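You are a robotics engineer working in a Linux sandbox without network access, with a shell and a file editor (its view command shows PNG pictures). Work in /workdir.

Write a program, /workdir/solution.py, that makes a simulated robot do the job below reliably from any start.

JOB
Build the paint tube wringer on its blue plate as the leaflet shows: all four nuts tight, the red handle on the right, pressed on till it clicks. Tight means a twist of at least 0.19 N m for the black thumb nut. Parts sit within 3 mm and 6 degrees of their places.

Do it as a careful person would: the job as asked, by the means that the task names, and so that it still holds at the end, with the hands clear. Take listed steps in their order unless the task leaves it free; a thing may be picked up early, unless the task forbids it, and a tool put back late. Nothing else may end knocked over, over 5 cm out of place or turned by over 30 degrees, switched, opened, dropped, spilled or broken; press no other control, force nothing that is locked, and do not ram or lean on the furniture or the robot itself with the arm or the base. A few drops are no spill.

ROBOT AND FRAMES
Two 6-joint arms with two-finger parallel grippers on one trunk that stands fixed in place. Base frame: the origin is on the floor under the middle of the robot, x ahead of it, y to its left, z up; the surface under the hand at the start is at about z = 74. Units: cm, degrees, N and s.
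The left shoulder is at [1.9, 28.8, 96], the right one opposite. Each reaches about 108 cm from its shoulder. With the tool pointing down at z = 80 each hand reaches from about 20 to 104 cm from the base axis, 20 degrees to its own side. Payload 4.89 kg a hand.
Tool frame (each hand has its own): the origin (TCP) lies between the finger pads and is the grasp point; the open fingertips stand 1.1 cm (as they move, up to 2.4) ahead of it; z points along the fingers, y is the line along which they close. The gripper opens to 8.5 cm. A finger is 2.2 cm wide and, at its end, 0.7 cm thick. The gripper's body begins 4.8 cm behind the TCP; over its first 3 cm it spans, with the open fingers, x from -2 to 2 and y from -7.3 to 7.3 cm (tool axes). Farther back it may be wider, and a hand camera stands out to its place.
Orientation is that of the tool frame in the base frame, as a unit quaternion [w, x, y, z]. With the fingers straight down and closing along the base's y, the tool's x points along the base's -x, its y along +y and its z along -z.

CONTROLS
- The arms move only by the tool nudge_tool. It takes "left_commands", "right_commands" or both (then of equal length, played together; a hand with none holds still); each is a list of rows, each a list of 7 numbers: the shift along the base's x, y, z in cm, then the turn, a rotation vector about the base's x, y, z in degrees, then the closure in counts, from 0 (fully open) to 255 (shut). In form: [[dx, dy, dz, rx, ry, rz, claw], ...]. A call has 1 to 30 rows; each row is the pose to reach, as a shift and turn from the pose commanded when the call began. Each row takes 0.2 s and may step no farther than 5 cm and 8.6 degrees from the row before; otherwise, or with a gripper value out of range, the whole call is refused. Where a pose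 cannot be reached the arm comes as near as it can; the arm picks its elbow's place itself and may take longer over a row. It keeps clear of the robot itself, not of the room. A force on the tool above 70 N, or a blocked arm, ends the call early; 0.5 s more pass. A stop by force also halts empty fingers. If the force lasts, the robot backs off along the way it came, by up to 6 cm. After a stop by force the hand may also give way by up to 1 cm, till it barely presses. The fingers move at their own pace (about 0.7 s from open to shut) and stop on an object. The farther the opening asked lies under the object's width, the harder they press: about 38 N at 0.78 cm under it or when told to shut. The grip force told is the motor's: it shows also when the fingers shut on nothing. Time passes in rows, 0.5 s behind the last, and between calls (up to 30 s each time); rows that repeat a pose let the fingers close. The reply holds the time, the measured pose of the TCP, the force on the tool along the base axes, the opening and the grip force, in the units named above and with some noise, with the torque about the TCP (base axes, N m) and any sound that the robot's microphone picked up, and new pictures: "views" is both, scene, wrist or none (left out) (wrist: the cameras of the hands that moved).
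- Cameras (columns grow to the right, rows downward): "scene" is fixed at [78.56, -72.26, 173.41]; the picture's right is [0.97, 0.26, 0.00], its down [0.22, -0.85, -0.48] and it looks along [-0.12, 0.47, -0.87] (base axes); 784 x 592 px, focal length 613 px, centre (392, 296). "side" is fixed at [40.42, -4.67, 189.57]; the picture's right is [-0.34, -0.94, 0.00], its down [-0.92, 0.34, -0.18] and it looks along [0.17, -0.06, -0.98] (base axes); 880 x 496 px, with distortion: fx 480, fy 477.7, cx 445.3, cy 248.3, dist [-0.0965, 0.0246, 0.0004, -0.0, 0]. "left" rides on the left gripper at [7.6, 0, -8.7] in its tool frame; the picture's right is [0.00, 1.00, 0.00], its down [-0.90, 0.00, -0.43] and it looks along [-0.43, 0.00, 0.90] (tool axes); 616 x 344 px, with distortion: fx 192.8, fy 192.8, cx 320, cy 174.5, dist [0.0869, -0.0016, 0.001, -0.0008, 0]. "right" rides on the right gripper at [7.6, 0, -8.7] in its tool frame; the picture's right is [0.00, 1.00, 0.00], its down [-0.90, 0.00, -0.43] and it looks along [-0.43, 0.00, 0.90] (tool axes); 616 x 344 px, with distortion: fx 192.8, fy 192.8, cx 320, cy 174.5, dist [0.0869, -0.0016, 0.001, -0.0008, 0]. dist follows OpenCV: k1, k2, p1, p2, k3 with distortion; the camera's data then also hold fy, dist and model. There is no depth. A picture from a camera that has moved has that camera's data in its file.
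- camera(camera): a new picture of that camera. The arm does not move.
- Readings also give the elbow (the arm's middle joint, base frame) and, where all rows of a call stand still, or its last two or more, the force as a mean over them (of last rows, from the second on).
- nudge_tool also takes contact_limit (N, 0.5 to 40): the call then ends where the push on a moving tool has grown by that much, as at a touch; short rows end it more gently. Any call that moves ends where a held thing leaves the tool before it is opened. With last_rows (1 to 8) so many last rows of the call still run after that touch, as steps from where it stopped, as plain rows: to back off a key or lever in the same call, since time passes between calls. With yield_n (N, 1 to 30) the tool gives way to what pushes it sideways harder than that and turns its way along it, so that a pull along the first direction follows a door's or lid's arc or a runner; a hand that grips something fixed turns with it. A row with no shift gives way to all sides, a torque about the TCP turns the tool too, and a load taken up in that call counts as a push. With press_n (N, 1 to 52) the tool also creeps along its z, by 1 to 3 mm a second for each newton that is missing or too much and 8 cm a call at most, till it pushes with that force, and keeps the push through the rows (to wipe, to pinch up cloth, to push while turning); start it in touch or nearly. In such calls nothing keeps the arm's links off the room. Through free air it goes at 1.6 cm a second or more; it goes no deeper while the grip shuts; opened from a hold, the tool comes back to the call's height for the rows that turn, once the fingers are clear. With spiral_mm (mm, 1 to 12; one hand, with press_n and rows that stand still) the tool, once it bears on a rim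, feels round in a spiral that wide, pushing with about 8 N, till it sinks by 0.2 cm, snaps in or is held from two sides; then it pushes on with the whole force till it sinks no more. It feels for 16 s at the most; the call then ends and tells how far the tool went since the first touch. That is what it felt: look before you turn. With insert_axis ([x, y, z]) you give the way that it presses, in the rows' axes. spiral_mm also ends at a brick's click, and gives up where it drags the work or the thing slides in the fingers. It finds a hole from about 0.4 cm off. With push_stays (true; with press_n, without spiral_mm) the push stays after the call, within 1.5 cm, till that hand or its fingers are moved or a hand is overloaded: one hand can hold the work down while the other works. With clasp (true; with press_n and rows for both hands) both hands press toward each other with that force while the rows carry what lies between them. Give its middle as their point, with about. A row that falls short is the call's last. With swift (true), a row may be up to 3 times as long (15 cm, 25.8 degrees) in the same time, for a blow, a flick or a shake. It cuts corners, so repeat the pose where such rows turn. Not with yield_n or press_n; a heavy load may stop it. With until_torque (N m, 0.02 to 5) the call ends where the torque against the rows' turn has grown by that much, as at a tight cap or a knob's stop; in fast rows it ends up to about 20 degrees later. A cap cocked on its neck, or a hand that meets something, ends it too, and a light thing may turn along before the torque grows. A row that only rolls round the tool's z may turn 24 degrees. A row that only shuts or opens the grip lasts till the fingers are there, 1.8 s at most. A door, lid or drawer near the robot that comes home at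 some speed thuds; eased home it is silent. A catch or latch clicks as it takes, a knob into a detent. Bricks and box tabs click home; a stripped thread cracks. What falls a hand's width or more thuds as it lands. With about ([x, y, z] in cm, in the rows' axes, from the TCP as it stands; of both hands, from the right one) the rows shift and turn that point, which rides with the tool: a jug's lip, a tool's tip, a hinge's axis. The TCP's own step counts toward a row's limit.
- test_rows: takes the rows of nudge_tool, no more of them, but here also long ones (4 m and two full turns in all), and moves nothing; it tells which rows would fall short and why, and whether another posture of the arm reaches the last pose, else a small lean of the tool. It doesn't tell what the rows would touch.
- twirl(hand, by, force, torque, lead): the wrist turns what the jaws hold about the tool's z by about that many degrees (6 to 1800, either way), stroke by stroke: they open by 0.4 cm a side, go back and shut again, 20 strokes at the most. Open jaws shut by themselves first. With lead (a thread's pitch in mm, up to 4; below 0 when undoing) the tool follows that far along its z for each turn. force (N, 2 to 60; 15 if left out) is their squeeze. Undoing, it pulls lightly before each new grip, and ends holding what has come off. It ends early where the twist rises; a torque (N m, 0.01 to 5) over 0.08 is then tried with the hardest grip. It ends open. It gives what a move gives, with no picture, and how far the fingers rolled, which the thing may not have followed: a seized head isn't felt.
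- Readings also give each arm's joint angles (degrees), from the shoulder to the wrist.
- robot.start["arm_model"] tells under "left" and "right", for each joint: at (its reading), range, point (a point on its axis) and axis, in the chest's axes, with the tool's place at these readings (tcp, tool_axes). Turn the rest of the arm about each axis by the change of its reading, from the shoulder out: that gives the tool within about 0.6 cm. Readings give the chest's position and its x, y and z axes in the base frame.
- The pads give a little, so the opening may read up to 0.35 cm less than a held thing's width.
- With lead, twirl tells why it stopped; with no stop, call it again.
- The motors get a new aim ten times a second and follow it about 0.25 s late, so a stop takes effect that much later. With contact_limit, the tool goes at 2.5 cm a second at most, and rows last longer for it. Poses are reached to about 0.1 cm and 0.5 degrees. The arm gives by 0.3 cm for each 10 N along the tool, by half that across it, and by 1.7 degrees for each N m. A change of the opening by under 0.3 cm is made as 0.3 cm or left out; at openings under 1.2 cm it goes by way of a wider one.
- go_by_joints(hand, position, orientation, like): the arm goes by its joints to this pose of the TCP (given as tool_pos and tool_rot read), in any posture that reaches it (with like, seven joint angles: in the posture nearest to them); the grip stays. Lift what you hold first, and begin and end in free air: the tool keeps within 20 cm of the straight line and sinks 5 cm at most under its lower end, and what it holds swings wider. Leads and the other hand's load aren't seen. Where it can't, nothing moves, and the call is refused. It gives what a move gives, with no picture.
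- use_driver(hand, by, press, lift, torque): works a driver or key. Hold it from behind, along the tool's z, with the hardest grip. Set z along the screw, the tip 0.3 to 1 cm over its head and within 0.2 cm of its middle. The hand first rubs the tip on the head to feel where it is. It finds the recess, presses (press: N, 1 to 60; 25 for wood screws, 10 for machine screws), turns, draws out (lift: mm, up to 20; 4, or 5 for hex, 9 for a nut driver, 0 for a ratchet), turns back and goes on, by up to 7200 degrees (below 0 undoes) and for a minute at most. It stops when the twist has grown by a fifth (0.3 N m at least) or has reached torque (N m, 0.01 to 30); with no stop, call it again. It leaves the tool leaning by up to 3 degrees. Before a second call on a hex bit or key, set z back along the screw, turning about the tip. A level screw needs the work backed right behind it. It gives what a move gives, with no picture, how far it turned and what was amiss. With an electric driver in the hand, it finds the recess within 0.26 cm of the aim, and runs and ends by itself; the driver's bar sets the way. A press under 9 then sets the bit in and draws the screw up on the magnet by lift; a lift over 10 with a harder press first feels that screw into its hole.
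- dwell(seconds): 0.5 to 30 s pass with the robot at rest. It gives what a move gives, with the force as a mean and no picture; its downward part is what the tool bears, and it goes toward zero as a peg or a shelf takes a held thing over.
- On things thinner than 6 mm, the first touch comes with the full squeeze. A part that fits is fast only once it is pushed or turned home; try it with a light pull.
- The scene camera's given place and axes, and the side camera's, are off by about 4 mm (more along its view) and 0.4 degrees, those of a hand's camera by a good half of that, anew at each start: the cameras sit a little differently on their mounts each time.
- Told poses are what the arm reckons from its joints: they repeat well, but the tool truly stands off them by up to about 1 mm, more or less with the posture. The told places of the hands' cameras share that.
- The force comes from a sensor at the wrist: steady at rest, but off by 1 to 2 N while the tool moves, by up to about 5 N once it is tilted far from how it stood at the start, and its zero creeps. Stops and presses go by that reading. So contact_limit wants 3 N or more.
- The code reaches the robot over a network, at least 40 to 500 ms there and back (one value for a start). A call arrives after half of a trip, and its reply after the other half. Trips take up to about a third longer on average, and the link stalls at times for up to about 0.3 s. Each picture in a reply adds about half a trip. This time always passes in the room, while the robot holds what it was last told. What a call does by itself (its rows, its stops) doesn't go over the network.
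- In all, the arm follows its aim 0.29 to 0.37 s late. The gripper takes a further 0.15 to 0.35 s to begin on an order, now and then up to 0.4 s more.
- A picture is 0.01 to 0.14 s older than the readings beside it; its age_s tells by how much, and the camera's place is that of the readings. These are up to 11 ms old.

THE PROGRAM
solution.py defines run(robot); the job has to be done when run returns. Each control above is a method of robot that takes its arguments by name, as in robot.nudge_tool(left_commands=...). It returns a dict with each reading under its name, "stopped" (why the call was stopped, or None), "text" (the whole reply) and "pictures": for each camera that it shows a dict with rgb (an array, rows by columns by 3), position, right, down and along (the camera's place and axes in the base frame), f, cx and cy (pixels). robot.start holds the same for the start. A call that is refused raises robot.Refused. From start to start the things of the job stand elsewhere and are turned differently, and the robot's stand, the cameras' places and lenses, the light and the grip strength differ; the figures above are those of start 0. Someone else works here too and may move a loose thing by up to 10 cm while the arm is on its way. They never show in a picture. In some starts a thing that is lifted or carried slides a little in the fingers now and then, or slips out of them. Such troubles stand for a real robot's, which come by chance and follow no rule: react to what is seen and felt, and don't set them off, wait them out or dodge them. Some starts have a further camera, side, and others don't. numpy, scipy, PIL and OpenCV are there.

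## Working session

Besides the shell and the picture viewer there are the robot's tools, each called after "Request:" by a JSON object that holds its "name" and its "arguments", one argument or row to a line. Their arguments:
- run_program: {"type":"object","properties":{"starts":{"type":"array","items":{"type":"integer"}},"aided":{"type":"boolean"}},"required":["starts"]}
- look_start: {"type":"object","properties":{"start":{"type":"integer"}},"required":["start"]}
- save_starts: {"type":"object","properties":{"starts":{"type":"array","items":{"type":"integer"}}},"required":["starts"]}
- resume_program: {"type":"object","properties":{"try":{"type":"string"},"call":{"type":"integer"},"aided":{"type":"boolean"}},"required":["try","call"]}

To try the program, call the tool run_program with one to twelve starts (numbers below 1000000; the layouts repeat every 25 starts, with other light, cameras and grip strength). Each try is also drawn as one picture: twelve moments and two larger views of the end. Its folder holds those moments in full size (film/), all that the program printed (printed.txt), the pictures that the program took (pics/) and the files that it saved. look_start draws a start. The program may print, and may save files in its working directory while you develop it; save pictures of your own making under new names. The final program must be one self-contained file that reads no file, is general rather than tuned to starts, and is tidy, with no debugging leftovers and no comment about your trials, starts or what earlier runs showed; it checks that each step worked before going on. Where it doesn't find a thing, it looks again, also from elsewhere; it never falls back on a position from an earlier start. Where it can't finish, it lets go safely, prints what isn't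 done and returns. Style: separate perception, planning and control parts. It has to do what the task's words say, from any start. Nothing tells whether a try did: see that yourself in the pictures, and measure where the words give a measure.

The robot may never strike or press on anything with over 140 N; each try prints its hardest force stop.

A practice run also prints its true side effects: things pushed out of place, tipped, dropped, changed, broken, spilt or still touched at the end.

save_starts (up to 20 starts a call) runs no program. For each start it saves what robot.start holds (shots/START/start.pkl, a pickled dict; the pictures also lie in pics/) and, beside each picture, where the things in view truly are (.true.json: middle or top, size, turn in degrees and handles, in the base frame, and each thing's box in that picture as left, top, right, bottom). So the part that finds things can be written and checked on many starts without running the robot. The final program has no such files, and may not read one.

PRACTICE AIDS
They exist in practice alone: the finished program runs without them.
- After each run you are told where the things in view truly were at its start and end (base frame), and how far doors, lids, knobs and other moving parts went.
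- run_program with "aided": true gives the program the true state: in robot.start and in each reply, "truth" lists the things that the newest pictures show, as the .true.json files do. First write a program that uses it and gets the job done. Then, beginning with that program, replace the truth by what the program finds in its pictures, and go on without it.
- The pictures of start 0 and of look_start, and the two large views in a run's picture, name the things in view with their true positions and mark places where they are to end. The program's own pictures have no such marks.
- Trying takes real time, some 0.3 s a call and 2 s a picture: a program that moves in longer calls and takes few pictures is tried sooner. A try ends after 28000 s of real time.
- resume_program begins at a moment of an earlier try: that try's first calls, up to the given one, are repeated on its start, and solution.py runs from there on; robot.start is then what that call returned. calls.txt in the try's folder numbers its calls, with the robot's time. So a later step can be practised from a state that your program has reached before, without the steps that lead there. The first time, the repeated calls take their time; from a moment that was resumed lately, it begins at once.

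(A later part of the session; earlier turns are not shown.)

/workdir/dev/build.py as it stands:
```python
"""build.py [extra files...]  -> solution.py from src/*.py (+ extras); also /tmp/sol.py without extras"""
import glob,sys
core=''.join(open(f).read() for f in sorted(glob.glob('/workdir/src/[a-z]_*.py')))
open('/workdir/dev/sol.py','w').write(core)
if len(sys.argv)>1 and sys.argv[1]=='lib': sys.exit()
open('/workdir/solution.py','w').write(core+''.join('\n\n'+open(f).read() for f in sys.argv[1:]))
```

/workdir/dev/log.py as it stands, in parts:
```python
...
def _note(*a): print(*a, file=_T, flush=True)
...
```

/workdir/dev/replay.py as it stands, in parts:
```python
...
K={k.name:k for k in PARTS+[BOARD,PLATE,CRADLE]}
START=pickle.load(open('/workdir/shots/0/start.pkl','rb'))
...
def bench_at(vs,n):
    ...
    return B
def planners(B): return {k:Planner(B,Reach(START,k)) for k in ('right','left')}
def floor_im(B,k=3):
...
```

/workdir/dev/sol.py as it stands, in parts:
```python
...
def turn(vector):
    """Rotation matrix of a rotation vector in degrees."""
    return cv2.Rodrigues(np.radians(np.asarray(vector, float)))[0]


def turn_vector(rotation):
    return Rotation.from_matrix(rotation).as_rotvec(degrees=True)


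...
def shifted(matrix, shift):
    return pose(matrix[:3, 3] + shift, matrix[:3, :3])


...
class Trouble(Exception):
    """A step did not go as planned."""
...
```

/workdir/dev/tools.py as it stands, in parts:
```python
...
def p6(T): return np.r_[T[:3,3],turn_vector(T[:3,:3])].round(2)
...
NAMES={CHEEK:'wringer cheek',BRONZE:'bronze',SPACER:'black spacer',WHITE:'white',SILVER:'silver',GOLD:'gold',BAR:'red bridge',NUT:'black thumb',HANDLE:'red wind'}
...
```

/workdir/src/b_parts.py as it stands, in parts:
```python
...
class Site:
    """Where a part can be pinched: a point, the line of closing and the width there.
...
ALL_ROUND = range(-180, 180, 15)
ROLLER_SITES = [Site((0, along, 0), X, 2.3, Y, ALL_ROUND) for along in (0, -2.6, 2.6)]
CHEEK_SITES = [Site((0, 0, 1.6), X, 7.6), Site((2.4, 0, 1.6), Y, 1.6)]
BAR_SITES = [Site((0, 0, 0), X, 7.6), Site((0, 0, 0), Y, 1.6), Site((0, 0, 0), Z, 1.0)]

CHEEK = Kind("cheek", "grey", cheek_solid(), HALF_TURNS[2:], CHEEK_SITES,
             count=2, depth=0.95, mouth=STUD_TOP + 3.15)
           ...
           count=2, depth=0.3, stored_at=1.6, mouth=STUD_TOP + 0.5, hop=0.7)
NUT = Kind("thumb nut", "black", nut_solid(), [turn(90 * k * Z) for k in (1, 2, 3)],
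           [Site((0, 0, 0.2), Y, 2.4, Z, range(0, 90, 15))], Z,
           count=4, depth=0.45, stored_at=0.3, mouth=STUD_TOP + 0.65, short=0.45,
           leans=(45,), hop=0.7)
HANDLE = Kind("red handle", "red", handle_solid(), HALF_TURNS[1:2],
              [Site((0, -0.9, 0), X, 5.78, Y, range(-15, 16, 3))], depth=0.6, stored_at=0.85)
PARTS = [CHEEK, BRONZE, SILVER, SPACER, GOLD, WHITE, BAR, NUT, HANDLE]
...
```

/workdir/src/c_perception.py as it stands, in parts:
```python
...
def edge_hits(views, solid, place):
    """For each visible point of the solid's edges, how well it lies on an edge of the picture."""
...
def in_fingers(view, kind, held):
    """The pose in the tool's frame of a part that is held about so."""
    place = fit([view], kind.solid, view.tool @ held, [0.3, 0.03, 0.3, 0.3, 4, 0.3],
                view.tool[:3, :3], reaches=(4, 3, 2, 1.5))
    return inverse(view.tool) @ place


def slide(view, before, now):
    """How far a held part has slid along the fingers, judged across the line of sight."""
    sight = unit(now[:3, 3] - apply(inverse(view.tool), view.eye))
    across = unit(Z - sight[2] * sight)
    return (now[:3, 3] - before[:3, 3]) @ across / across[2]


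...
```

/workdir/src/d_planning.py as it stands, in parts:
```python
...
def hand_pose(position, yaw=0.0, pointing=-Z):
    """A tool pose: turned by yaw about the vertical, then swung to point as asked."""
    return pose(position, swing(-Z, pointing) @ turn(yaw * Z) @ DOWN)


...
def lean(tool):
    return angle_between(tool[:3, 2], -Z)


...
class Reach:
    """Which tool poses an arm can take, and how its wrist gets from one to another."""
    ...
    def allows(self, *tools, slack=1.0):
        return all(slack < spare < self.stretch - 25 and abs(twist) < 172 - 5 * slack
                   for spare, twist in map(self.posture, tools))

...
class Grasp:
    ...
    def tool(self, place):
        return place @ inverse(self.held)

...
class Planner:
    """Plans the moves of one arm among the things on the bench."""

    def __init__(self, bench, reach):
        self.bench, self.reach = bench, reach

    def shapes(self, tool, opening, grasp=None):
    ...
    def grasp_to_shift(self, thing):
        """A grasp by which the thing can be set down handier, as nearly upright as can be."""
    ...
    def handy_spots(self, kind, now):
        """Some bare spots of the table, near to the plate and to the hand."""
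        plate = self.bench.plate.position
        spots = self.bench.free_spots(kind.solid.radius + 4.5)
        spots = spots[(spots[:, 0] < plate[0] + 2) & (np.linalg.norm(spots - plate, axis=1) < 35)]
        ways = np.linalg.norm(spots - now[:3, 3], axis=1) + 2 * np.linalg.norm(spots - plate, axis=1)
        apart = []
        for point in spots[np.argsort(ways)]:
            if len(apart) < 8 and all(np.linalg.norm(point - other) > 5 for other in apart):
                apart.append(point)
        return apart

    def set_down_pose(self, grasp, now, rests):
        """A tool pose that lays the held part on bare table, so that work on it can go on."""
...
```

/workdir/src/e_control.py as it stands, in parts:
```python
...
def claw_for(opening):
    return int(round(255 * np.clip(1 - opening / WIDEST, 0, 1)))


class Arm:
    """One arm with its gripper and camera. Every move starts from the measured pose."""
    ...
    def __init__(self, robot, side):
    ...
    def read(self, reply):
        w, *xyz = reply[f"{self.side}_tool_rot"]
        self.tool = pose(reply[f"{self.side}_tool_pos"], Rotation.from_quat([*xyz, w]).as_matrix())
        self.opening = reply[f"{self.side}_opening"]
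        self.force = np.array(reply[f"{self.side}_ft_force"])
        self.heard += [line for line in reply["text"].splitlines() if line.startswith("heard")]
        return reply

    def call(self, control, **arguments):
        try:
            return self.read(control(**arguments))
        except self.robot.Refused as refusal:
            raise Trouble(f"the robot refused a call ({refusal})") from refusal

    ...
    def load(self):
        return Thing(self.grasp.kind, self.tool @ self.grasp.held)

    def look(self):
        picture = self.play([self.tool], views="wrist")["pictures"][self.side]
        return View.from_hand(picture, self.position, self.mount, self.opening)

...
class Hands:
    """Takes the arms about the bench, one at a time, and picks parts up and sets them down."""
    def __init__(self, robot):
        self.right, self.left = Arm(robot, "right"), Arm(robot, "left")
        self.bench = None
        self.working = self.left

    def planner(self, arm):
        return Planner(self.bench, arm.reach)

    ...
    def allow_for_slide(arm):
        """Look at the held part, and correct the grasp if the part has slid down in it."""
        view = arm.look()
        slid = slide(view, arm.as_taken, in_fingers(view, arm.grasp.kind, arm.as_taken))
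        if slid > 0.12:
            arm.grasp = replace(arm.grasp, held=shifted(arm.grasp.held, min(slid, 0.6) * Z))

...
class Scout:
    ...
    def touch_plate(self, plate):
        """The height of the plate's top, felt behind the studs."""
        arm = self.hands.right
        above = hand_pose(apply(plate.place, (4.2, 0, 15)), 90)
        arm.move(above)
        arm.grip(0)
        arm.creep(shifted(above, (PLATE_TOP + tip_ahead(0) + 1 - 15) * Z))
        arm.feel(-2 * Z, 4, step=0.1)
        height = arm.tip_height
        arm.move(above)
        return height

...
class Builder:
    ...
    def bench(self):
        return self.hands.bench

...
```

View /workdir/v/a.png

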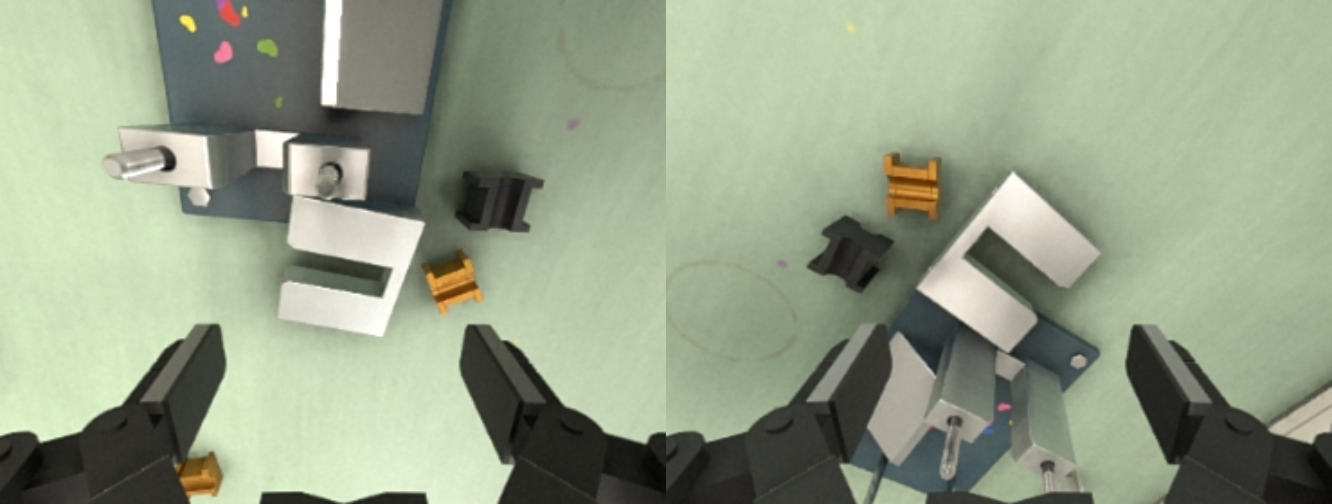

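```bash
cd /workdir; export OMP_NUM_THREADS=1; cat > dev/ed.py <<'E'
B,P,D,C='/workdir/src/b_parts.py','/workdir/src/c_perception.py','/workdir/src/d_planning.py','/workdir/src/e_control.py'
def sub(p,old,new):
    s=open(p).read(); assert s.count(old)==1,(p,old,s.count(old)); open(p,'w').write(s.replace(old,new))
E
python - <<'E'
import sys; sys.path.insert(0,'dev')
from ed import *
sub(C,'''felt behind the studs."""''','''felt between the studs."""''')
sub(C,'(4.2, 0, 15)','(2, 0, 15)')
sub(C,'Planner(self.bench, arm.reach)','Planner(self.bench, arm.reach, self.right.reach)')
sub(D,'''    def __init__(self, bench, reach):
        self.bench, self.reach = bench, reach
''','''    def __init__(self, bench, reach, builders_reach):
        self.bench, self.reach, self.builders_reach = bench, reach, builders_reach
''')
sub(D,'''"""Some bare spots of the table, near to the plate and to the hand."""''','''"""Some bare spots of the table that the building arm reaches, near plate and hand."""''')
sub(D,'''            if len(apart) < 8 and all(np.linalg.norm(point - other) > 5 for other in apart):
''','''            if (len(apart) < 8 and all(np.linalg.norm(point - other) > 5 for other in apart)
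                    and self.builders_reach.allows(hand_pose(point + 10 * Z), slack=3)):
''')
sub(B,'''CHEEK_SITES = [Site((0, 0, 1.6), X, 7.6), Site((2.4, 0, 1.6), Y, 1.6)]
BAR_SITES = [Site((0, 0, 0), X, 7.6), Site((0, 0, 0), Y, 1.6), Site((0, 0, 0), Z, 1.0)]
''','''CHEEK_SITES = [Site((0, 0, 1.6), X, 7.6), Site((2.4, 0, 1.6), Y, 1.6), Site((2.4, 0, 0), Z, 6.3),
               Site((2.41, 0, 0), X, 2.78), Site((2.4, 0, -1.6), Y, 1.6)]
BAR_SITES = [Site((0, 0, 0), X, 7.6)] + [Site((along, 0, 0), across, width) for along in (0, 2.6)
                                         for across, width in ((Y, 1.6), (Z, 1.0))]
NUT_SITES = [Site((0, 0, 0.2), Y, 2.4, Z, range(0, 90, 15)), Site((0, 0, 0), Z, 1.3)]
HANDLE_SITES = [Site((0, -0.9, 0), X, 5.78, Y, range(-15, 16, 3)),
                Site((0, 1.7, 0), X, 1.8, Y, ALL_ROUND), Site((2, -0.9, 0), Z, 0.66)]
''')
sub(B,'''[turn(90 * k * Z) for k in (1, 2, 3)],
           [Site((0, 0, 0.2), Y, 2.4, Z, range(0, 90, 15))], Z,
''','''[turn(90 * k * Z) for k in (1, 2, 3)], NUT_SITES, Z,
''')
sub(B,'''HALF_TURNS[1:2],
              [Site((0, -0.9, 0), X, 5.78, Y, range(-15, 16, 3))], depth=0.6''','''HALF_TURNS[1:2], HANDLE_SITES,
              depth=0.6''')
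sub(P,'''def slide(view, before, now):
    """How far a held part has slid along the fingers, judged across the line of sight."""
''','''def slide(view, kind, before):
    """How far a held part has slid along the fingers, judged across the line of sight."""
    fits = [in_fingers(view, kind, shifted(before, down * Z)) for down in (0, 0.35, 0.7, 1.05)]
    hits = [edge_hits([view], kind.solid, view.tool @ held).sum() for held in fits]
    now = fits[np.argmax(np.multiply(hits, (1.15, 1, 1, 1)))]
''')
sub(C,'''        view = arm.look()
        slid = slide(view, arm.as_taken, in_fingers(view, arm.grasp.kind, arm.as_taken))
''','''        slid = slide(arm.look(), arm.grasp.kind, arm.as_taken)
''')
sub(C,'min(slid, 0.6)','min(slid, 1.1)')
sub('dev/replay.py',"Planner(B,Reach(START,k))","Planner(B,Reach(START,k),Reach(START,'right'))")
E
python dev/build.py lib; cat > /tmp/a.py <<'E'
import sys; sys.path.insert(0,'/workdir/dev')
from replay import *
rows=[]
for f in sorted(glob.glob('runs/01[12]_start*/views.pkl')):
    vs=load('./'+f); last=None
    for v in vs:
        if v.held is None: continue
        k=K[v.held[0]]
        def tz(v):
            c=[t for t in v.truth if t['name'].startswith(NAMES[k])]
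            p=(v.tool@v.held[1])[:3,3]
            return min((np.array(t['centre'])-p for t in c),key=np.linalg.norm)[2] if c else np.nan
        if 'pick_up' in v.tag: last=(in_fingers(v,k,v.held[1]),tz(v))
        elif 'allow_for' in v.tag:
            s=slide(v,k,last[0]); t=last[1]-tz(v); rows.append((k.name,s,t))
            if abs(s)>.12 or abs(t)>.15: print(f[5:16],v.n,k.name,'seen %.2f true %.2f'%(s,t))
print(len(rows))
vs=load('012_start60'); B=bench_at(vs,180); PL=planners(B); x=[t for t in B.loose if t.kind is CHEEK][0]
g=PL['right'].grasp_to_shift(x); print(g and (g[0].width,p6(g[0].held),p6(g[1]),lean(g[1]),p6(PL['right'].set_down_pose(g[0],g[1],CHEEK.lays)@g[0].held)))
E
timeout 550 python -u /tmp/a.py
```

```text
011_start57 243 bronze block seen 0.33 true 0.31
011_start58 176 bronze block seen 0.70 true 0.09
012_start57 213 black spacer seen 0.13 true 0.15
012_start58 106 bronze block seen 0.27 true 0.32
012_start66 237 gold roller seen -0.22 true 0.03
012_start70 54 cheek seen 0.61 true 0.62
012_start70 185 bronze block seen 0.36 true 0.35
012_start70 297 gold roller seen -0.14 true 0.01
250
(2.78, array([ -0.  ,  -2.41,   2.2 , -80.18, -80.18,  61.52]), array([  70.85,    4.63,   77.2 ,  -11.79, -163.22,   12.25]), np.float64(18.041220023420287), array([ 55.  , -11.  ,  74.87,  69.28,  69.28,  69.28]))
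```

```bash
cd /workdir; export OMP_NUM_THREADS=1; cat > dev/sab.py <<'E'
# ---- development only: drop parts on purpose, to practise the recovery ----
_D = dict(rng=None, left=None, done=set())
_P_DROP = 0.4
_pick = Hands.pick_up
def _pu(self, arm, thing, grasp, tool):
    if _D['rng'] is None: _D['rng'] = np.random.default_rng(int(abs(self.right.robot.start['left_tool_pos'][0]) * 1000 + self.right.robot.start['pictures']['scene']['rgb'].sum()) % 2**31)
    _D['left'] = None
    _pick(self, arm, thing, grasp, tool)
    step = len(self.bench.fixed)
    if step not in _D['done']:
        _D['done'].add(step)
        if _D['rng'].random() < _P_DROP: _D['left'] = int(_D['rng'].integers(0, 11))
Hands.pick_up = _pu
_play = Arm.play
def _pl(self, poses, **options):
    if _D['left'] is None or self.grasp is None or options: return _play(self, poses, **options)
    if _D['left'] >= len(poses):
        _D['left'] -= len(poses); return _play(self, poses, **options)
    k, _D['left'] = _D['left'], None
    poses = (list(poses) + [poses[-1]] * 4)[:min(k + 4, 30)]
    rows = [[*map(float, t[:3, 3] - self.position), *map(float, turn_vector(t[:3, :3] @ self.tool[:3, :3].T)), self.claw if i < k else claw_for(self.opening + 0.9)] for i, t in enumerate(poses)]
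    _note('   ! DROP', self.grasp.kind.name); print('(drop %s)' % self.grasp.kind.name)
    self.call(self.robot.nudge_tool, **{f'{self.side}_commands': rows})
    self.call(self.robot.nudge_tool, **{f'{self.side}_commands': [[0] * 6 + [claw_for(self.grasp.width + 0.9)]] * 3})
    self.call(self.robot.nudge_tool, **{f'{self.side}_commands': [[0] * 6 + [255]]})
    raise Trouble('it has slipped out of the fingers')
Arm.play = _pl
E
sed -i "s/'_pu'//" dev/log.py; for s in 1 2; do timeout 280 python -u dev/t_tumble.py $s 60 > /tmp/t$s.txt 2>&1 & done; wait; cat /tmp/t1.txt /tmp/t2.txt | cut -c1-170 | grep -v "^(" ; python dev/build.py dev/log.py dev/sab.py; python -c "import solution"
```

```text
silver roller 0 [ 82.84 -29.65  75.15 -63.4   72.85  63.4 ] ['FAIL near=-0.8'] t31.3
silver roller 0 [ 86.34 -17.45  75.15  -0.14 -90.    -0.14] ['FAIL near=0.2'] t25.5
silver roller 0 [ 80.69 -31.7   75.15   0.     0.   131.48] ['FAIL near=-0.8'] t31.1
silver roller 0 [ 72.56 -25.55  75.15   0.     0.    91.42] ['FAIL near=0.2'] t26.3
silver roller 0 [  85.35  -25.12   75.15 -180.      0.82    0.  ] ['FAIL near=-0.8'] t27.7
```

Request:
{"name": "run_program", "arguments": {
  "starts": [76,77,78,79,80,81,82,83],
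  "aided": true
}}

```text
start 76: the program ran to its end; ended at 3088 s after 1158 calls; force stops 0; side effects: none; picture: runs/013_start76/film.png
truly, at the start (base frame, cm): wringer cheek middle [75.9, 12.2, 77.1], turned 137.0 degrees; bronze bearing block middle [60.6, -11.7, 74.7], turned 170.0 degrees; black spacer block middle [52.5, -9.6, 75.2], turned -93.0 degrees; white bearing block middle [67.8, 25.1, 74.7], turned -152.0 degrees; red bridge bar middle [67.2, -30.8, 76.1], turned -99.0 degrees; wringer cheek middle [89.4, 30.2, 77.1], turned -159.0 degrees; bronze bearing block middle [75.6, 21.4, 74.7], turned 81.0 degrees; black spacer block middle [83.2, -1.5, 75.2], turned -33.0 degrees; white bearing block middle [70.6, 5.5, 74.7], turned 51.0 degrees; red bridge bar middle [66.4, -35.6, 76.1], turned -99.0 degrees; silver roller middle [79.3, -31.1, 76.7], turned 130.0 degrees; gold roller middle [84.1, -34.3, 76.7], turned 110.0 degrees; black thumb nut middle [47.3, -25.1, 74.6], turned 72.0 degrees; black thumb nut middle [68.2, -41.7, 75.4], turned -99.0 degrees; black thumb nut middle [54.7, -38.0, 74.6], turned 105.0 degrees; black thumb nut middle [61.7, -45.6, 75.4], turned -65.0 degrees
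truly, at the end (base frame, cm): wringer cheek middle [73.6, -3.7, 77.9], turned -90.0 degrees; bronze bearing block middle [73.6, -3.7, 76.3], turned -90.0 degrees; black spacer block middle [73.5, -14.3, 78.3], turned -90.0 degrees; white bearing block middle [73.6, -14.3, 80.3], turned -90.0 degrees; red bridge bar middle [73.5, -3.7, 81.6], turned -90.0 degrees; wringer cheek middle [73.6, -14.3, 77.9], turned -90.0 degrees; bronze bearing block middle [73.6, -14.3, 76.3], turned 90.0 degrees; black spacer block middle [73.6, -3.7, 78.3], turned -90.0 degrees; white bearing block middle [73.6, -3.7, 80.3], turned 90.0 degrees; red bridge bar middle [73.6, -14.3, 81.6], turned -90.0 degrees; silver roller middle [73.6, -9.0, 77.1], turned 46.0 degrees; gold roller middle [73.6, -9.6, 79.6], turned 77.0 degrees; black thumb nut middle [76.1, -3.7, 82.7], turned 14.0 degrees; black thumb nut middle [76.1, -14.3, 82.7], turned 60.0 degrees; black thumb nut middle [70.9, -3.7, 82.7], turned 70.0 degrees; black thumb nut middle [70.9, -14.3, 82.7], turned -73.0 degrees
(drop bronze block)
bronze block: it has slipped out of the fingers
(drop white block)
white block: it has slipped out of the fingers
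(drop red bar)
red bar: it has slipped out of the fingers
red bar: it has slipped out of the fingers
red bar: it has slipped out of the fingers
(drop thumb nut)
thumb nut: it has slipped out of the fingers
(drop thumb nut)
thumb nut: it has slipped out of the fingers
thumb nut: it has slipped out of the fingers
(drop thumb nut)
thumb nut: it has slipped out of the fingers
(drop red handle)
red handle: it has slipped out of the fingers
red handle: the fingers did not close on it as they should
The wringer is built.
calls 1158 time 3087.6 cpu 268

start 77: the program ran to its end; ended at 2217 s after 980 calls; force stops 0; side effects: none; picture: runs/013_start77/film.png
truly, at the start (base frame, cm): wringer cheek middle [56.1, -21.8, 77.1], turned 40.0 degrees; bronze bearing block middle [58.7, -34.0, 74.7], turned 52.0 degrees; black spacer block middle [62.6, -11.5, 75.2], turned -59.0 degrees; white bearing block middle [64.9, 1.2, 74.7], turned -4.0 degrees; red bridge bar middle [67.8, -45.2, 76.1], turned -92.0 degrees; wringer cheek middle [85.3, -29.6, 77.1], turned 86.0 degrees; bronze bearing block middle [78.8, 2.0, 74.7], turned 113.0 degrees; black spacer block middle [81.2, -8.4, 75.2], turned 60.0 degrees; white bearing block middle [75.7, -9.2, 74.7], turned -11.0 degrees; red bridge bar middle [67.6, -50.0, 76.1], turned -92.0 degrees; silver roller middle [80.8, -45.6, 76.7], turned 173.0 degrees; gold roller middle [86.4, -44.6, 76.7], turned 153.0 degrees; black thumb nut middle [55.7, -46.1, 74.6], turned 15.0 degrees; black thumb nut middle [69.5, -54.9, 75.4], turned -96.0 degrees; black thumb nut middle [53.9, -53.8, 74.6], turned -162.0 degrees; black thumb nut middle [70.1, -61.3, 75.4], turned -92.0 degrees
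truly, at the end (base frame, cm): wringer cheek middle [73.5, -18.7, 77.9], turned 90.0 degrees; bronze bearing block middle [73.5, -18.7, 76.3], turned 90.0 degrees; black spacer block middle [73.5, -29.3, 78.3], turned -90.0 degrees; white bearing block middle [73.5, -29.4, 80.3], turned -90.0 degrees; red bridge bar middle [73.5, -18.7, 81.6], turned -90.0 degrees; wringer cheek middle [73.5, -29.3, 77.9], turned 90.0 degrees; bronze bearing block middle [73.5, -29.3, 76.3], turned 90.0 degrees; black spacer block middle [73.5, -18.7, 78.3], turned 90.0 degrees; white bearing block middle [73.5, -18.7, 80.3], turned -90.0 degrees; red bridge bar middle [73.5, -29.3, 81.6], turned -89.0 degrees; silver roller middle [73.5, -24.1, 77.1], turned 178.0 degrees; gold roller middle [73.5, -24.9, 79.6], turned 153.0 degrees; black thumb nut middle [59.3, -28.6, 75.1], turned 93.0 degrees; black thumb nut middle [69.5, -54.9, 75.4], turned -96.0 degrees; black thumb nut middle [53.9, -53.8, 74.6], turned -162.0 degrees; black thumb nut middle [70.1, -61.3, 75.4], turned -92.0 degrees
cheek: it has slipped out of the fingers
(drop cheek)
cheek: it has slipped out of the fingers
(drop bronze block)
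bronze block: it has slipped out of the fingers
(drop silver roller)
silver roller: it has slipped out of the fingers
(drop black spacer)
black spacer: it has slipped out of the fingers
(drop thumb nut)
thumb nut: it has slipped out of the fingers
Stopped: the thumb nut could not be fitted. Not done: thumb nut, thumb nut, thumb nut, thumb nut, red handle
calls 980 time 2216.6 cpu 340

start 78: the program ran to its end; ended at 2958 s after 869 calls; force stops 1, the hardest at 70 N; side effects: none; picture: runs/013_start78/film.png
truly, at the start (base frame, cm): wringer cheek middle [95.2, -22.9, 77.1], turned -120.0 degrees; bronze bearing block middle [94.8, -12.2, 74.7], turned -81.0 degrees; black spacer block middle [67.4, -6.2, 75.2], turned -126.0 degrees; white bearing block middle [89.1, 14.8, 74.7], turned -69.0 degrees; red bridge bar middle [77.6, -36.6, 76.1], turned -91.0 degrees; wringer cheek middle [79.8, 4.5, 77.1], turned -28.0 degrees; bronze bearing block middle [87.0, -4.5, 74.7], turned -28.0 degrees; black spacer block middle [67.9, -14.9, 75.2], turned 122.0 degrees; white bearing block middle [99.3, 11.6, 74.7], turned 69.0 degrees; red bridge bar middle [77.5, -41.4, 76.1], turned -91.0 degrees; silver roller middle [88.4, -43.4, 76.7], turned 163.0 degrees; gold roller middle [94.1, -43.4, 76.7], turned 143.0 degrees; black thumb nut middle [68.9, -40.0, 74.6], turned 42.0 degrees; black thumb nut middle [81.8, -47.7, 75.4], turned -37.0 degrees; black thumb nut middle [76.7, -55.8, 75.1], turned 48.0 degrees; black thumb nut middle [81.6, -53.8, 75.4], turned -110.0 degrees
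truly, at the end (base frame, cm): wringer cheek middle [83.5, -13.7, 77.9], turned -90.0 degrees; bronze bearing block middle [83.5, -24.3, 76.3], turned -90.0 degrees; black spacer block middle [83.5, -24.3, 78.3], turned -90.0 degrees; white bearing block middle [83.5, -13.7, 80.3], turned -90.0 degrees; red bridge bar middle [83.6, -13.8, 81.6], turned 90.0 degrees; wringer cheek middle [83.5, -24.3, 77.9], turned -90.0 degrees; bronze bearing block middle [83.5, -13.7, 76.3], turned -90.0 degrees; black spacer block middle [83.5, -13.7, 78.3], turned 90.0 degrees; white bearing block middle [83.5, -24.3, 80.3], turned 90.0 degrees; red bridge bar middle [83.5, -24.3, 81.6], turned -90.0 degrees; silver roller middle [83.5, -19.0, 77.1], turned -9.0 degrees; gold roller middle [83.5, -19.6, 79.6], turned -62.0 degrees; black thumb nut middle [86.1, -13.7, 82.7], turned 42.0 degrees; black thumb nut middle [86.1, -24.3, 82.7], turned -39.0 degrees; black thumb nut middle [80.9, -24.3, 82.7], turned 139.0 degrees; black thumb nut middle [80.9, -13.7, 82.7], turned -118.0 degrees
(drop cheek)
cheek: it has slipped out of the fingers
(drop bronze block)
bronze block: it has slipped out of the fingers
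(drop black spacer)
black spacer: it has slipped out of the fingers
(drop gold roller)
gold roller: it has slipped out of the fingers
(drop white block)
white block: it has slipped out of the fingers
(drop red bar)
red bar: it has slipped out of the fingers
red handle: the fingers did not close on it as they should
red handle: the fingers did not close on it as they should
red handle: the fingers did not close on it as they should
red handle: the fingers did not close on it as they should
red handle: the fingers did not close on it as they should
red handle: it lies where the fingers cannot take it
red handle: the fingers did not close on it as they should
red handle: it lies where the fingers cannot take it
red handle: the fingers did not close on it as they should
red handle: it lies where the fingers cannot take it
red handle: it lies where the fingers cannot take it
(drop red handle)
red handle: it has slipped out of the fingers
Stopped: the red handle could not be fitted. Not done: red handle
calls 869 time 2957.4 cpu 335

start 79: the program ran to its end; ended at 2519 s after 882 calls; force stops 0; side effects: none; picture: runs/013_start79/film.png
truly, at the start (base frame, cm): wringer cheek middle [94.8, -7.1, 77.1], turned -173.0 degrees; bronze bearing block middle [74.0, 9.8, 74.7], turned 76.0 degrees; black spacer block middle [69.5, -19.6, 75.2], turned 169.0 degrees; white bearing block middle [95.9, 7.2, 74.7], turned -39.0 degrees; red bridge bar middle [64.5, -28.9, 76.1], turned -82.0 degrees; wringer cheek middle [85.6, 2.1, 77.1], turned 122.0 degrees; bronze bearing block middle [75.8, 2.5, 74.7], turned -13.0 degrees; black spacer block middle [82.7, 18.2, 75.2], turned -6.0 degrees; white bearing block middle [68.7, -6.1, 74.7],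 turned 118.0 degrees; red bridge bar middle [65.1, -33.7, 76.1], turned -82.0 degrees; silver roller middle [89.8, -38.3, 76.7], turned -176.0 degrees; gold roller middle [95.1, -36.3, 76.7], turned 164.0 degrees; black thumb nut middle [63.1, -47.5, 75.4], turned -96.0 degrees; black thumb nut middle [68.9, -36.8, 75.4], turned 27.0 degrees; black thumb nut middle [62.7, -52.3, 74.6], turned -108.0 degrees; black thumb nut middle [77.2, -43.0, 74.6], turned -173.0 degrees
truly, at the end (base frame, cm): wringer cheek middle [83.5, -13.7, 77.9], turned -90.0 degrees; bronze bearing block middle [83.5, -24.2, 76.3], turned 90.0 degrees; black spacer block middle [83.5, -13.7, 78.3], turned 90.0 degrees; white bearing block middle [83.5, -24.2, 80.3], turned -90.0 degrees; red bridge bar middle [83.5, -13.7, 81.6], turned -90.0 degrees; wringer cheek middle [83.5, -24.3, 77.9], turned -90.0 degrees; bronze bearing block middle [83.5, -13.7, 76.3], turned -90.0 degrees; black spacer block middle [83.5, -24.3, 78.3], turned -90.0 degrees; white bearing block middle [83.5, -13.7, 80.3], turned 90.0 degrees; red bridge bar middle [83.5, -24.3, 81.6], turned -90.0 degrees; silver roller middle [83.5, -18.9, 77.1], turned 35.0 degrees; gold roller middle [83.5, -19.6, 79.6], turned 0.0 degrees; black thumb nut middle [80.9, -13.7, 82.7], turned -98.0 degrees; black thumb nut middle [86.1, -13.7, 82.7], turned 32.0 degrees; black thumb nut middle [80.9, -24.3, 82.7], turned -96.0 degrees; black thumb nut middle [86.1, -24.3, 82.7], turned -95.0 degrees
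(drop cheek)
cheek: it has slipped out of the fingers
(drop silver roller)
silver roller: it has slipped out of the fingers
(drop gold roller)
gold roller: it has slipped out of the fingers
(drop white block)
white block: it has slipped out of the fingers
(drop red bar)
red bar: it has slipped out of the fingers
(drop thumb nut)
thumb nut: it has slipped out of the fingers
The wringer is built.
calls 882 time 2518.9 cpu 238

start 80: the program ran to its end; ended at 2884 s after 994 calls; force stops 0; side effects: none; picture: runs/013_start80/film.png
truly, at the start (base frame, cm): wringer cheek middle [58.5, -20.6, 77.1], turned 107.0 degrees; bronze bearing block middle [80.7, 0.6, 74.7], turned 140.0 degrees; black spacer block middle [64.2, -13.3, 75.2], turned 136.0 degrees; white bearing block middle [57.2, -3.0, 74.7], turned 115.0 degrees; red bridge bar middle [68.9, -35.0, 76.1], turned -120.0 degrees; wringer cheek middle [92.3, 18.2, 77.1], turned 65.0 degrees; bronze bearing block middle [88.0, -10.4, 74.7], turned -62.0 degrees; black spacer block middle [66.6, -8.2, 75.2], turned 180.0 degrees; white bearing block middle [73.3, 16.1, 74.7], turned -74.0 degrees; red bridge bar middle [66.5, -39.1, 76.1], turned -120.0 degrees; silver roller middle [82.9, -35.0, 76.7], turned 143.0 degrees; gold roller middle [88.2, -37.0, 76.7], turned 123.0 degrees; black thumb nut middle [61.2, -42.7, 75.4], turned -120.0 degrees; black thumb nut middle [66.0, -45.5, 75.4], turned -120.0 degrees; black thumb nut middle [56.3, -44.9, 74.8], turned -88.0 degrees; black thumb nut middle [63.7, -54.0, 75.0], turned 117.0 degrees
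truly, at the end (base frame, cm): wringer cheek middle [78.5, -8.7, 77.9], turned -90.0 degrees; bronze bearing block middle [78.4, -19.3, 76.3], turned -90.0 degrees; black spacer block middle [78.5, -8.6, 78.3], turned 90.0 degrees; white bearing block middle [78.5, -8.6, 80.3], turned 90.0 degrees; red bridge bar middle [78.6, -8.7, 81.6], turned -90.0 degrees; wringer cheek middle [78.4, -19.3, 77.9], turned 90.0 degrees; bronze bearing block middle [78.5, -8.7, 76.3], turned -90.0 degrees; black spacer block middle [78.5, -19.3, 78.3], turned -90.0 degrees; white bearing block middle [78.5, -19.3, 80.3], turned -90.0 degrees; red bridge bar middle [78.4, -19.2, 81.6], turned -90.0 degrees; silver roller middle [78.5, -14.0, 77.1], turned 173.0 degrees; gold roller middle [78.5, -14.6, 79.6], turned -180.0 degrees; black thumb nut middle [81.1, -8.7, 82.7], turned -53.0 degrees; black thumb nut middle [81.1, -19.3, 82.7], turned -129.0 degrees; black thumb nut middle [75.9, -8.7, 82.7], turned -9.0 degrees; black thumb nut middle [75.9, -19.3, 82.7], turned 165.0 degrees
cheek: it has slipped out of the fingers
cheek: the left arm fell short (stopped in row 2 (left hand): the held thing left the tool; the commanded pose is now the measured one)
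bronze block: it is no longer where it was
(drop bronze block)
bronze block: it has slipped out of the fingers
bronze block: it has slipped out of the fingers
black spacer: it has slipped out of the fingers
(drop gold roller)
gold roller: it has slipped out of the fingers
(drop white block)
white block: it has slipped out of the fingers
(drop red bar)
red bar: it has slipped out of the fingers
(drop red bar)
red bar: it has slipped out of the fingers
red bar: it has slipped out of the fingers
(drop thumb nut)
thumb nut: it has slipped out of the fingers
(drop thumb nut)
thumb nut: it has slipped out of the fingers
thumb nut: it has slipped out of the fingers
(drop red handle)
red handle: it has slipped out of the fingers
The wringer is built.
calls 994 time 2884.0 cpu 282

start 81: the program ran to its end; ended at 2401 s after 709 calls; force stops 0; side effects: none; picture: runs/013_start81/film.png
truly, at the start (base frame, cm): wringer cheek middle [60.4, -17.7, 77.1], turned -177.0 degrees; bronze bearing block middle [78.9, -19.8, 74.7], turned -34.0 degrees; black spacer block middle [65.9, 9.4, 75.2], turned 93.0 degrees; white bearing block middle [73.1, 27.1, 74.7], turned -74.0 degrees; red bridge bar middle [65.3, -30.7, 76.1], turned -94.0 degrees; wringer cheek middle [51.0, 20.2, 77.1], turned 59.0 degrees; bronze bearing block middle [81.6, 6.8, 74.7], turned -97.0 degrees; black spacer block middle [62.7, -0.2, 75.2], turned 90.0 degrees; white bearing block middle [54.8, -17.5, 74.7], turned 158.0 degrees; red bridge bar middle [64.9, -35.5, 76.1], turned -94.0 degrees; silver roller middle [76.7, -34.5, 76.7], turned 151.0 degrees; gold roller middle [82.2, -35.6, 76.7], turned 131.0 degrees; black thumb nut middle [52.8, -35.0, 74.6],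 turned -104.0 degrees; black thumb nut middle [62.4, -41.3, 75.4], turned -161.0 degrees; black thumb nut middle [50.9, -41.7, 74.6], turned 139.0 degrees; black thumb nut middle [68.6, -48.4, 75.4], turned 176.0 degrees
truly, at the end (base frame, cm): wringer cheek middle [68.5, -8.7, 77.9], turned -90.0 degrees; bronze bearing block middle [68.5, -8.8, 76.3], turned -90.0 degrees; black spacer block middle [68.5, -19.3, 78.3], turned 90.0 degrees; white bearing block middle [68.5, -19.3, 80.3], turned -90.0 degrees; red bridge bar middle [68.5, -8.7, 81.6], turned -90.0 degrees; wringer cheek middle [68.5, -19.3, 77.9], turned 90.0 degrees; bronze bearing block middle [68.5, -19.3, 76.3], turned -90.0 degrees; black spacer block middle [68.5, -8.7, 78.3], turned 90.0 degrees; white bearing block middle [68.5, -8.7, 80.3], turned 90.0 degrees; red bridge bar middle [68.5, -19.3, 81.6], turned -90.0 degrees; silver roller middle [68.5, -13.9, 77.1], turned 75.0 degrees; gold roller middle [68.5, -14.7, 79.6], turned 88.0 degrees; black thumb nut middle [71.1, -8.7, 82.7], turned -104.0 degrees; black thumb nut middle [71.1, -19.3, 82.7], turned 105.0 degrees; black thumb nut middle [65.9, -8.7, 82.7], turned 140.0 degrees; black thumb nut middle [65.9, -19.3, 82.7], turned 170.0 degrees
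(drop black spacer)
black spacer: it has slipped out of the fingers
(drop white block)
white block: it has slipped out of the fingers
(drop white block)
white block: it has slipped out of the fingers
(drop red bar)
red bar: it has slipped out of the fingers
red bar: it has slipped out of the fingers
(drop thumb nut)
thumb nut: it has slipped out of the fingers
The wringer is built.
calls 709 time 2401.1 cpu 203

start 82: the program ran to its end; ended at 1574 s after 539 calls; force stops 0; side effects: none; picture: runs/013_start82/film.png
truly, at the start (base frame, cm): wringer cheek middle [61.8, -19.6, 77.1], turned 73.0 degrees; bronze bearing block middle [61.3, -7.6, 74.7], turned 13.0 degrees; black spacer block middle [88.3, -18.5, 75.2], turned 136.0 degrees; white bearing block middle [62.5, 12.9, 74.7], turned -92.0 degrees; red bridge bar middle [65.4, -38.4, 76.1], turned -87.0 degrees; wringer cheek middle [59.8, 4.9, 77.1], turned -118.0 degrees; bronze bearing block middle [80.0, -10.1, 74.7], turned 19.0 degrees; black spacer block middle [70.1, -7.8, 75.2], turned 162.0 degrees; white bearing block middle [70.0, 5.5, 74.7], turned -45.0 degrees; red bridge bar middle [65.6, -43.2, 76.1], turned -87.0 degrees; silver roller middle [80.9, -45.9, 76.7], turned 157.0 degrees; gold roller middle [86.5, -46.5, 76.7], turned 137.0 degrees; black thumb nut middle [59.4, -52.0, 74.6], turned -122.0 degrees; black thumb nut middle [65.1, -47.4, 75.4], turned -164.0 degrees; black thumb nut middle [54.3, -55.4, 74.6], turned 23.0 degrees; black thumb nut middle [72.2, -55.7, 74.8], turned 117.0 degrees
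truly, at the end (base frame, cm): wringer cheek middle [78.5, -18.7, 77.9], turned 90.0 degrees; bronze bearing block middle [78.4, -29.3, 76.3], turned -89.0 degrees; black spacer block middle [78.5, -18.8, 78.3], turned 90.0 degrees; white bearing block middle [62.5, 12.9, 74.7], turned -92.0 degrees; red bridge bar middle [65.4, -38.4, 76.1], turned -87.0 degrees; wringer cheek middle [78.4, -29.3, 77.9], turned -90.0 degrees; bronze bearing block middle [78.6, -18.8, 76.3], turned -90.0 degrees; black spacer block middle [78.4, -29.3, 78.3], turned 90.0 degrees; white bearing block middle [70.0, 5.5, 74.7], turned -45.0 degrees; red bridge bar middle [65.6, -43.2, 76.1], turned -87.0 degrees; silver roller middle [78.5, -24.1, 77.1], turned 10.0 degrees; gold roller middle [93.4, -28.2, 75.2], turned 180.0 degrees; black thumb nut middle [59.4, -52.0, 74.6], turned -122.0 degrees; black thumb nut middle [65.1, -47.4, 75.4], turned -164.0 degrees; black thumb nut middle [54.3, -55.4, 74.6], turned 23.0 degrees; black thumb nut middle [72.2, -55.7, 74.8], turned 117.0 degrees
(drop cheek)
cheek: it has slipped out of the fingers
(drop bronze block)
bronze block: it has slipped out of the fingers
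bronze block: it has slipped out of the fingers
(drop bronze block)
bronze block: it has slipped out of the fingers
bronze block: the fingers did not close on it as they should
(drop gold roller)
gold roller: it has slipped out of the fingers
gold roller: it lies where the fingers cannot take it
gold roller: it lies where the fingers cannot take it
gold roller: it lies where the fingers cannot take it
gold roller: it lies where the fingers cannot take it
gold roller: it lies where the fingers cannot take it
gold roller: it lies where the fingers cannot take it
gold roller: it lies where the fingers cannot take it
gold roller: it lies where the fingers cannot take it
gold roller: it lies where the fingers cannot take it
gold roller: it lies where the fingers cannot take it
gold roller: it lies where the fingers cannot take it
Stopped: the gold roller could not be fitted. Not done: gold roller, white block, white block, red bar, red bar, thumb nut, thumb nut, thumb nut, thumb nut, red handle
calls 539 time 1573.8 cpu 423

start 83: the program ran to its end; ended at 2743 s after 947 calls; force stops 0; side effects: none; picture: runs/013_start83/film.png
truly, at the start (base frame, cm): wringer cheek middle [79.9, -25.1, 77.1], turned -58.0 degrees; bronze bearing block middle [58.6, 0.2, 74.7], turned -12.0 degrees; black spacer block middle [55.6, -7.5, 75.2], turned 70.0 degrees; white bearing block middle [74.0, -1.6, 74.7], turned 66.0 degrees; red bridge bar middle [62.0, -36.5, 76.1], turned -90.0 degrees; wringer cheek middle [79.2, 7.4, 77.1], turned 172.0 degrees; bronze bearing block middle [50.5, -6.6, 74.7], turned 67.0 degrees; black spacer block middle [56.3, -15.4, 75.2], turned -39.0 degrees; white bearing block middle [50.0, 9.0, 74.7], turned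 112.0 degrees; red bridge bar middle [62.0, -41.3, 76.1], turned -90.0 degrees; silver roller middle [73.6, -39.1, 76.7], turned 172.0 degrees; gold roller middle [79.2, -38.2, 76.7], turned 152.0 degrees; black thumb nut middle [52.9, -29.9, 74.6], turned -154.0 degrees; black thumb nut middle [64.8, -47.0, 75.4], turned -90.0 degrees; black thumb nut middle [42.9, -48.6, 74.6], turned 128.0 degrees; black thumb nut middle [60.2, -54.6, 75.4], turned 70.0 degrees
truly, at the end (base frame, cm): wringer cheek middle [68.5, -13.7, 77.9], turned 90.0 degrees; bronze bearing block middle [68.5, -24.3, 76.3], turned -90.0 degrees; black spacer block middle [68.5, -24.3, 78.3], turned 90.0 degrees; white bearing block middle [68.5, -13.7, 80.3], turned 90.0 degrees; red bridge bar middle [68.5, -13.7, 81.6], turned -90.0 degrees; wringer cheek middle [68.5, -24.3, 77.9], turned -90.0 degrees; bronze bearing block middle [68.6, -13.7, 76.3], turned -90.0 degrees; black spacer block middle [68.6, -13.7, 78.3], turned -90.0 degrees; white bearing block middle [68.5, -24.3, 80.3], turned 90.0 degrees; red bridge bar middle [68.6, -24.3, 81.6], turned -90.0 degrees; silver roller middle [68.5, -18.9, 77.1], turned 0.0 degrees; gold roller middle [68.5, -19.6, 79.6], turned 68.0 degrees; black thumb nut middle [71.1, -24.3, 82.7], turned -176.0 degrees; black thumb nut middle [71.1, -13.7, 82.7], turned -84.0 degrees; black thumb nut middle [65.9, -13.7, 82.7], turned 139.0 degrees; black thumb nut middle [65.9, -24.3, 82.7], turned -100.0 degrees
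(drop bronze block)
bronze block: it has slipped out of the fingers
(drop bronze block)
bronze block: it has slipped out of the fingers
(drop black spacer)
black spacer: it has slipped out of the fingers
black spacer: it has slipped out of the fingers
(drop red bar)
red bar: it has slipped out of the fingers
(drop thumb nut)
thumb nut: it has slipped out of the fingers
(drop thumb nut)
thumb nut: it has slipped out of the fingers
(drop thumb nut)
thumb nut: it has slipped out of the fingers
(drop thumb nut)
thumb nut: it has slipped out of the fingers
(drop red handle)
red handle: it has slipped out of the fingers
The wringer is built.
calls 947 time 2742.6 cpu 898
```

```bash
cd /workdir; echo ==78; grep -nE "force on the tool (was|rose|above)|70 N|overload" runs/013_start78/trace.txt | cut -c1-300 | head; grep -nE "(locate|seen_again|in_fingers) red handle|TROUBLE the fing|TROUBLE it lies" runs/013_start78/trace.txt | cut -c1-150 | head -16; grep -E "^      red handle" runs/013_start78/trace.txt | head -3
```

```text
==78
1117:#763 2588s r fetch>pick_up>grip [101.41 -59.19  77.71] yaw-85 ln16 F [0.8 1.1 4. ] w 3.72 ['stops so far: 1, the hardest at 70 N', 'stopped in row 1 (right hand): the force on the tool passed its limit at 70 N (the readings are from after the']
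1118:#764 2590s r fetch>pick_up>grip [101.35 -59.15  77.41] yaw-85 ln15 F [ 1.1  0.3 -1.8] w 7.0 ['stops so far: 1, the hardest at 70 N']
1120:#765 2592s r recover>withdraw>move [100.68 -59.19  79.84] yaw-85 ln15 F [ 1.   0.6 -1.8] w 7.0 ['stops so far: 1, the hardest at 70 N']
1121:#766 2594s r find>inspect>look_from>go>move [ 99.42 -57.88  83.5 ] yaw-130 ln15 F [ 1.1  0.3 -1.5] w 7.0 ['stops so far: 1, the hardest at 70 N']
1122:#767 2596s r find>inspect>look_from>grip [ 99.42 -57.88  83.49] yaw-130 ln15 F [ 1.   0.  -1.4] w 8.52 ['stops so far: 1, the hardest at 70 N']
1123:#768 2597s r find>inspect>look_from>look [ 99.42 -57.88  83.49] yaw-130 ln15 F [ 1.2  0.5 -1.4] w 8.52 ['stops so far: 1, the hardest at 70 N']
1124:#769 2602s r find>inspect>look_from>go>move [ 99.42 -57.88  83.55] yaw-9 ln15 F [ 1.   0.6 -1.1] w 8.52 ['stops so far: 1, the hardest at 70 N']
1125:#770 2603s r find>inspect>look_from>look [ 99.42 -57.88  83.55] yaw-9 ln15 F [ 0.8  0.4 -1.1] w 8.52 ['stops so far: 1, the hardest at 70 N']
1130:#771 2609s r fetch>pick_up>grip [ 99.42 -57.88  83.55] yaw-9 ln15 F [ 1.   0.7 -1. ] w 7.0 ['stops so far: 1, the hardest at 70 N']
1131:#772 2613s r fetch>pick_up>go>move [101.58 -58.08  83.54] yaw-86 ln18 F [ 0.7  0.9 -1.2] w 7.0 ['stops so far: 1, the hardest at 70 N']
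1068:   = locate red handle [ 98.7  -58.18  75.81   0.    -0.     3.27] tilt0 sc0.77 ev176  cpu3.0
1074:   = seen_again red handle [ 98.73 -58.22  75.81   0.    -0.     3.15] tilt0 sc0.65 ev0  cpu0.0
1079:   ! TROUBLE the fingers did not close on it as they should
1086:   = locate red handle [100.08 -58.24  75.76  -0.    -0.     3.8 ] tilt0 sc0.76 ev186  cpu2.9
1092:   = seen_again red handle [100.09 -58.27  75.76  -0.    -0.     3.79] tilt0 sc0.64 ev0  cpu0.0
1099:   ! TROUBLE the fingers did not close on it as they should
1106:   = locate red handle [101.47 -58.21  75.77  -0.    -0.     4.18] tilt0 sc0.77 ev184  cpu2.7
1112:   = seen_again red handle [101.48 -58.23  75.77  -0.    -0.     4.19] tilt0 sc0.63 ev0  cpu0.0
1119:   ! TROUBLE the fingers did not close on it as they should
1126:   = locate red handle [ 102.95  -58.03   75.8     8.1  -179.82    0.  ] tilt0 sc0.75 ev167  cpu2.5
1134:   = seen_again red handle [ 102.96  -58.01   75.8     7.4  -179.85    0.  ] tilt0 sc0.65 ev0  cpu0.0
1141:   ! TROUBLE the fingers did not close on it as they should
1148:   = locate red handle [104.19 -58.38  75.81  -0.    -0.     1.32] tilt0 sc0.77 ev173  cpu2.8
1156:   = seen_again red handle [104.14 -58.26  75.81   0.    -0.     0.89] tilt0 sc0.70 ev0  cpu0.0
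1163:   ! TROUBLE the fingers did not close on it as they should
1170:   = locate red handle [ 104.44  -58.92   75.77   -1.33 -180.     -0.  ] tilt0 sc0.77 ev184  cpu2.5
      red handle [ 98.78 -58.2   75.65   0.     0.     3.2 ] tilt0 sc0.77 ev347 
```

```bash
cd /workdir; echo ==77; n=$(grep -n "DROP thumb" runs/013_start77/trace.txt | head -1 | cut -d: -f1); tail -n +$n runs/013_start77/trace.txt | grep -E "= (locate|grasp_to|set_down_pose)|lower_and_leave>feel" | cut -c1-170 | head -20
```

```text
==77
   = locate thumb nut [  53.83  -34.77   74.72   76.41 -162.98   -0.  ] tilt180 sc0.74 ev66 TRUE-[-0.03  0.07 -0.12] tilt 180 cpu1.9
   = set_down_pose [ 57.49 -29.    76.72   0.   150.     0.  ] cpu0.7
   = grasp_to_shift [Grasp([ -0.63   0.     1.94   0.   -60.     0.  ] w2.4 o3.6 seat0), [  55.19  -34.77   76.23    0.   -120.      0.  ]] cpu3.0
   = set_down_pose [ 57.49 -29.    76.72   0.   149.9    0.  ] cpu0.7
#692 1664s r fetch>set_down>lower_and_leave>feel [ 57.54 -28.96  76.66] yaw-0 ln30 F [0.5 0.3 1.2] w 2.4 ['stopped in row 15 (right hand): the force on the tool changed b
   = locate thumb nut [ 59.13 -28.73  75.11   9.15  89.59   5.83] tilt90 sc0.71 ev63 TRUE-[-0.03  0.03 -0.01] tilt 90 cpu2.0
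   = set_down_pose [  57.83  -21.     76.77 -100.84  100.84  -41.77] cpu0.0
   = grasp_to_shift [Grasp([   0.      0.      1.66    0.    127.28 -127.28] w1.3 o2.5 seat0), [  59.13  -28.73   76.77  124.9  -129.61    0.  ]] cpu0.8
   = set_down_pose [  57.85  -26.95   76.77 -100.84  100.84  -41.77] cpu0.0
   = set_down_pose [  57.85  -24.95   76.77 -100.84  100.84  -41.77] cpu0.0
   = set_down_pose [  57.85  -24.95   76.77 -100.84  100.84  -41.77] cpu0.0
   = set_down_pose [  57.85  -24.95   76.77 -100.84  100.84  -41.77] cpu0.0
#719 1718s r fetch>set_down>lower_and_leave>feel [ 59.13 -28.57  76.95] yaw88 ln1 F [ 1.  -1.2  1.5] w 1.28 ['stopped in row 15 (right hand): the force on the tool change
   = locate thumb nut [ 59.12 -28.68  75.21  25.01  87.52  25.77] tilt90 sc0.70 ev60 TRUE-[-0.02 -0.02 -0.11] tilt 90 cpu2.0
   = set_down_pose [ 57.83 -21.    76.77 100.84 100.84  41.77] cpu0.0
   = grasp_to_shift [Grasp([ -0.     0.     1.66 -90.     0.     0.  ] w1.3 o2.5 seat0), [  59.12  -28.68   76.87 -126.72 -127.83   -0.  ]] cpu0.8
   = set_down_pose [ 57.81 -26.95  76.77 100.85 100.79  41.69] cpu0.0
   = set_down_pose [ 57.81 -24.95  76.77 100.85 100.79  41.69] cpu0.0
   = set_down_pose [ 57.81 -24.95  76.77 100.85 100.79  41.69] cpu0.0
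   = set_down_pose [ 57.81 -24.95  76.77 100.85 100.79  41.69] cpu0.0
```

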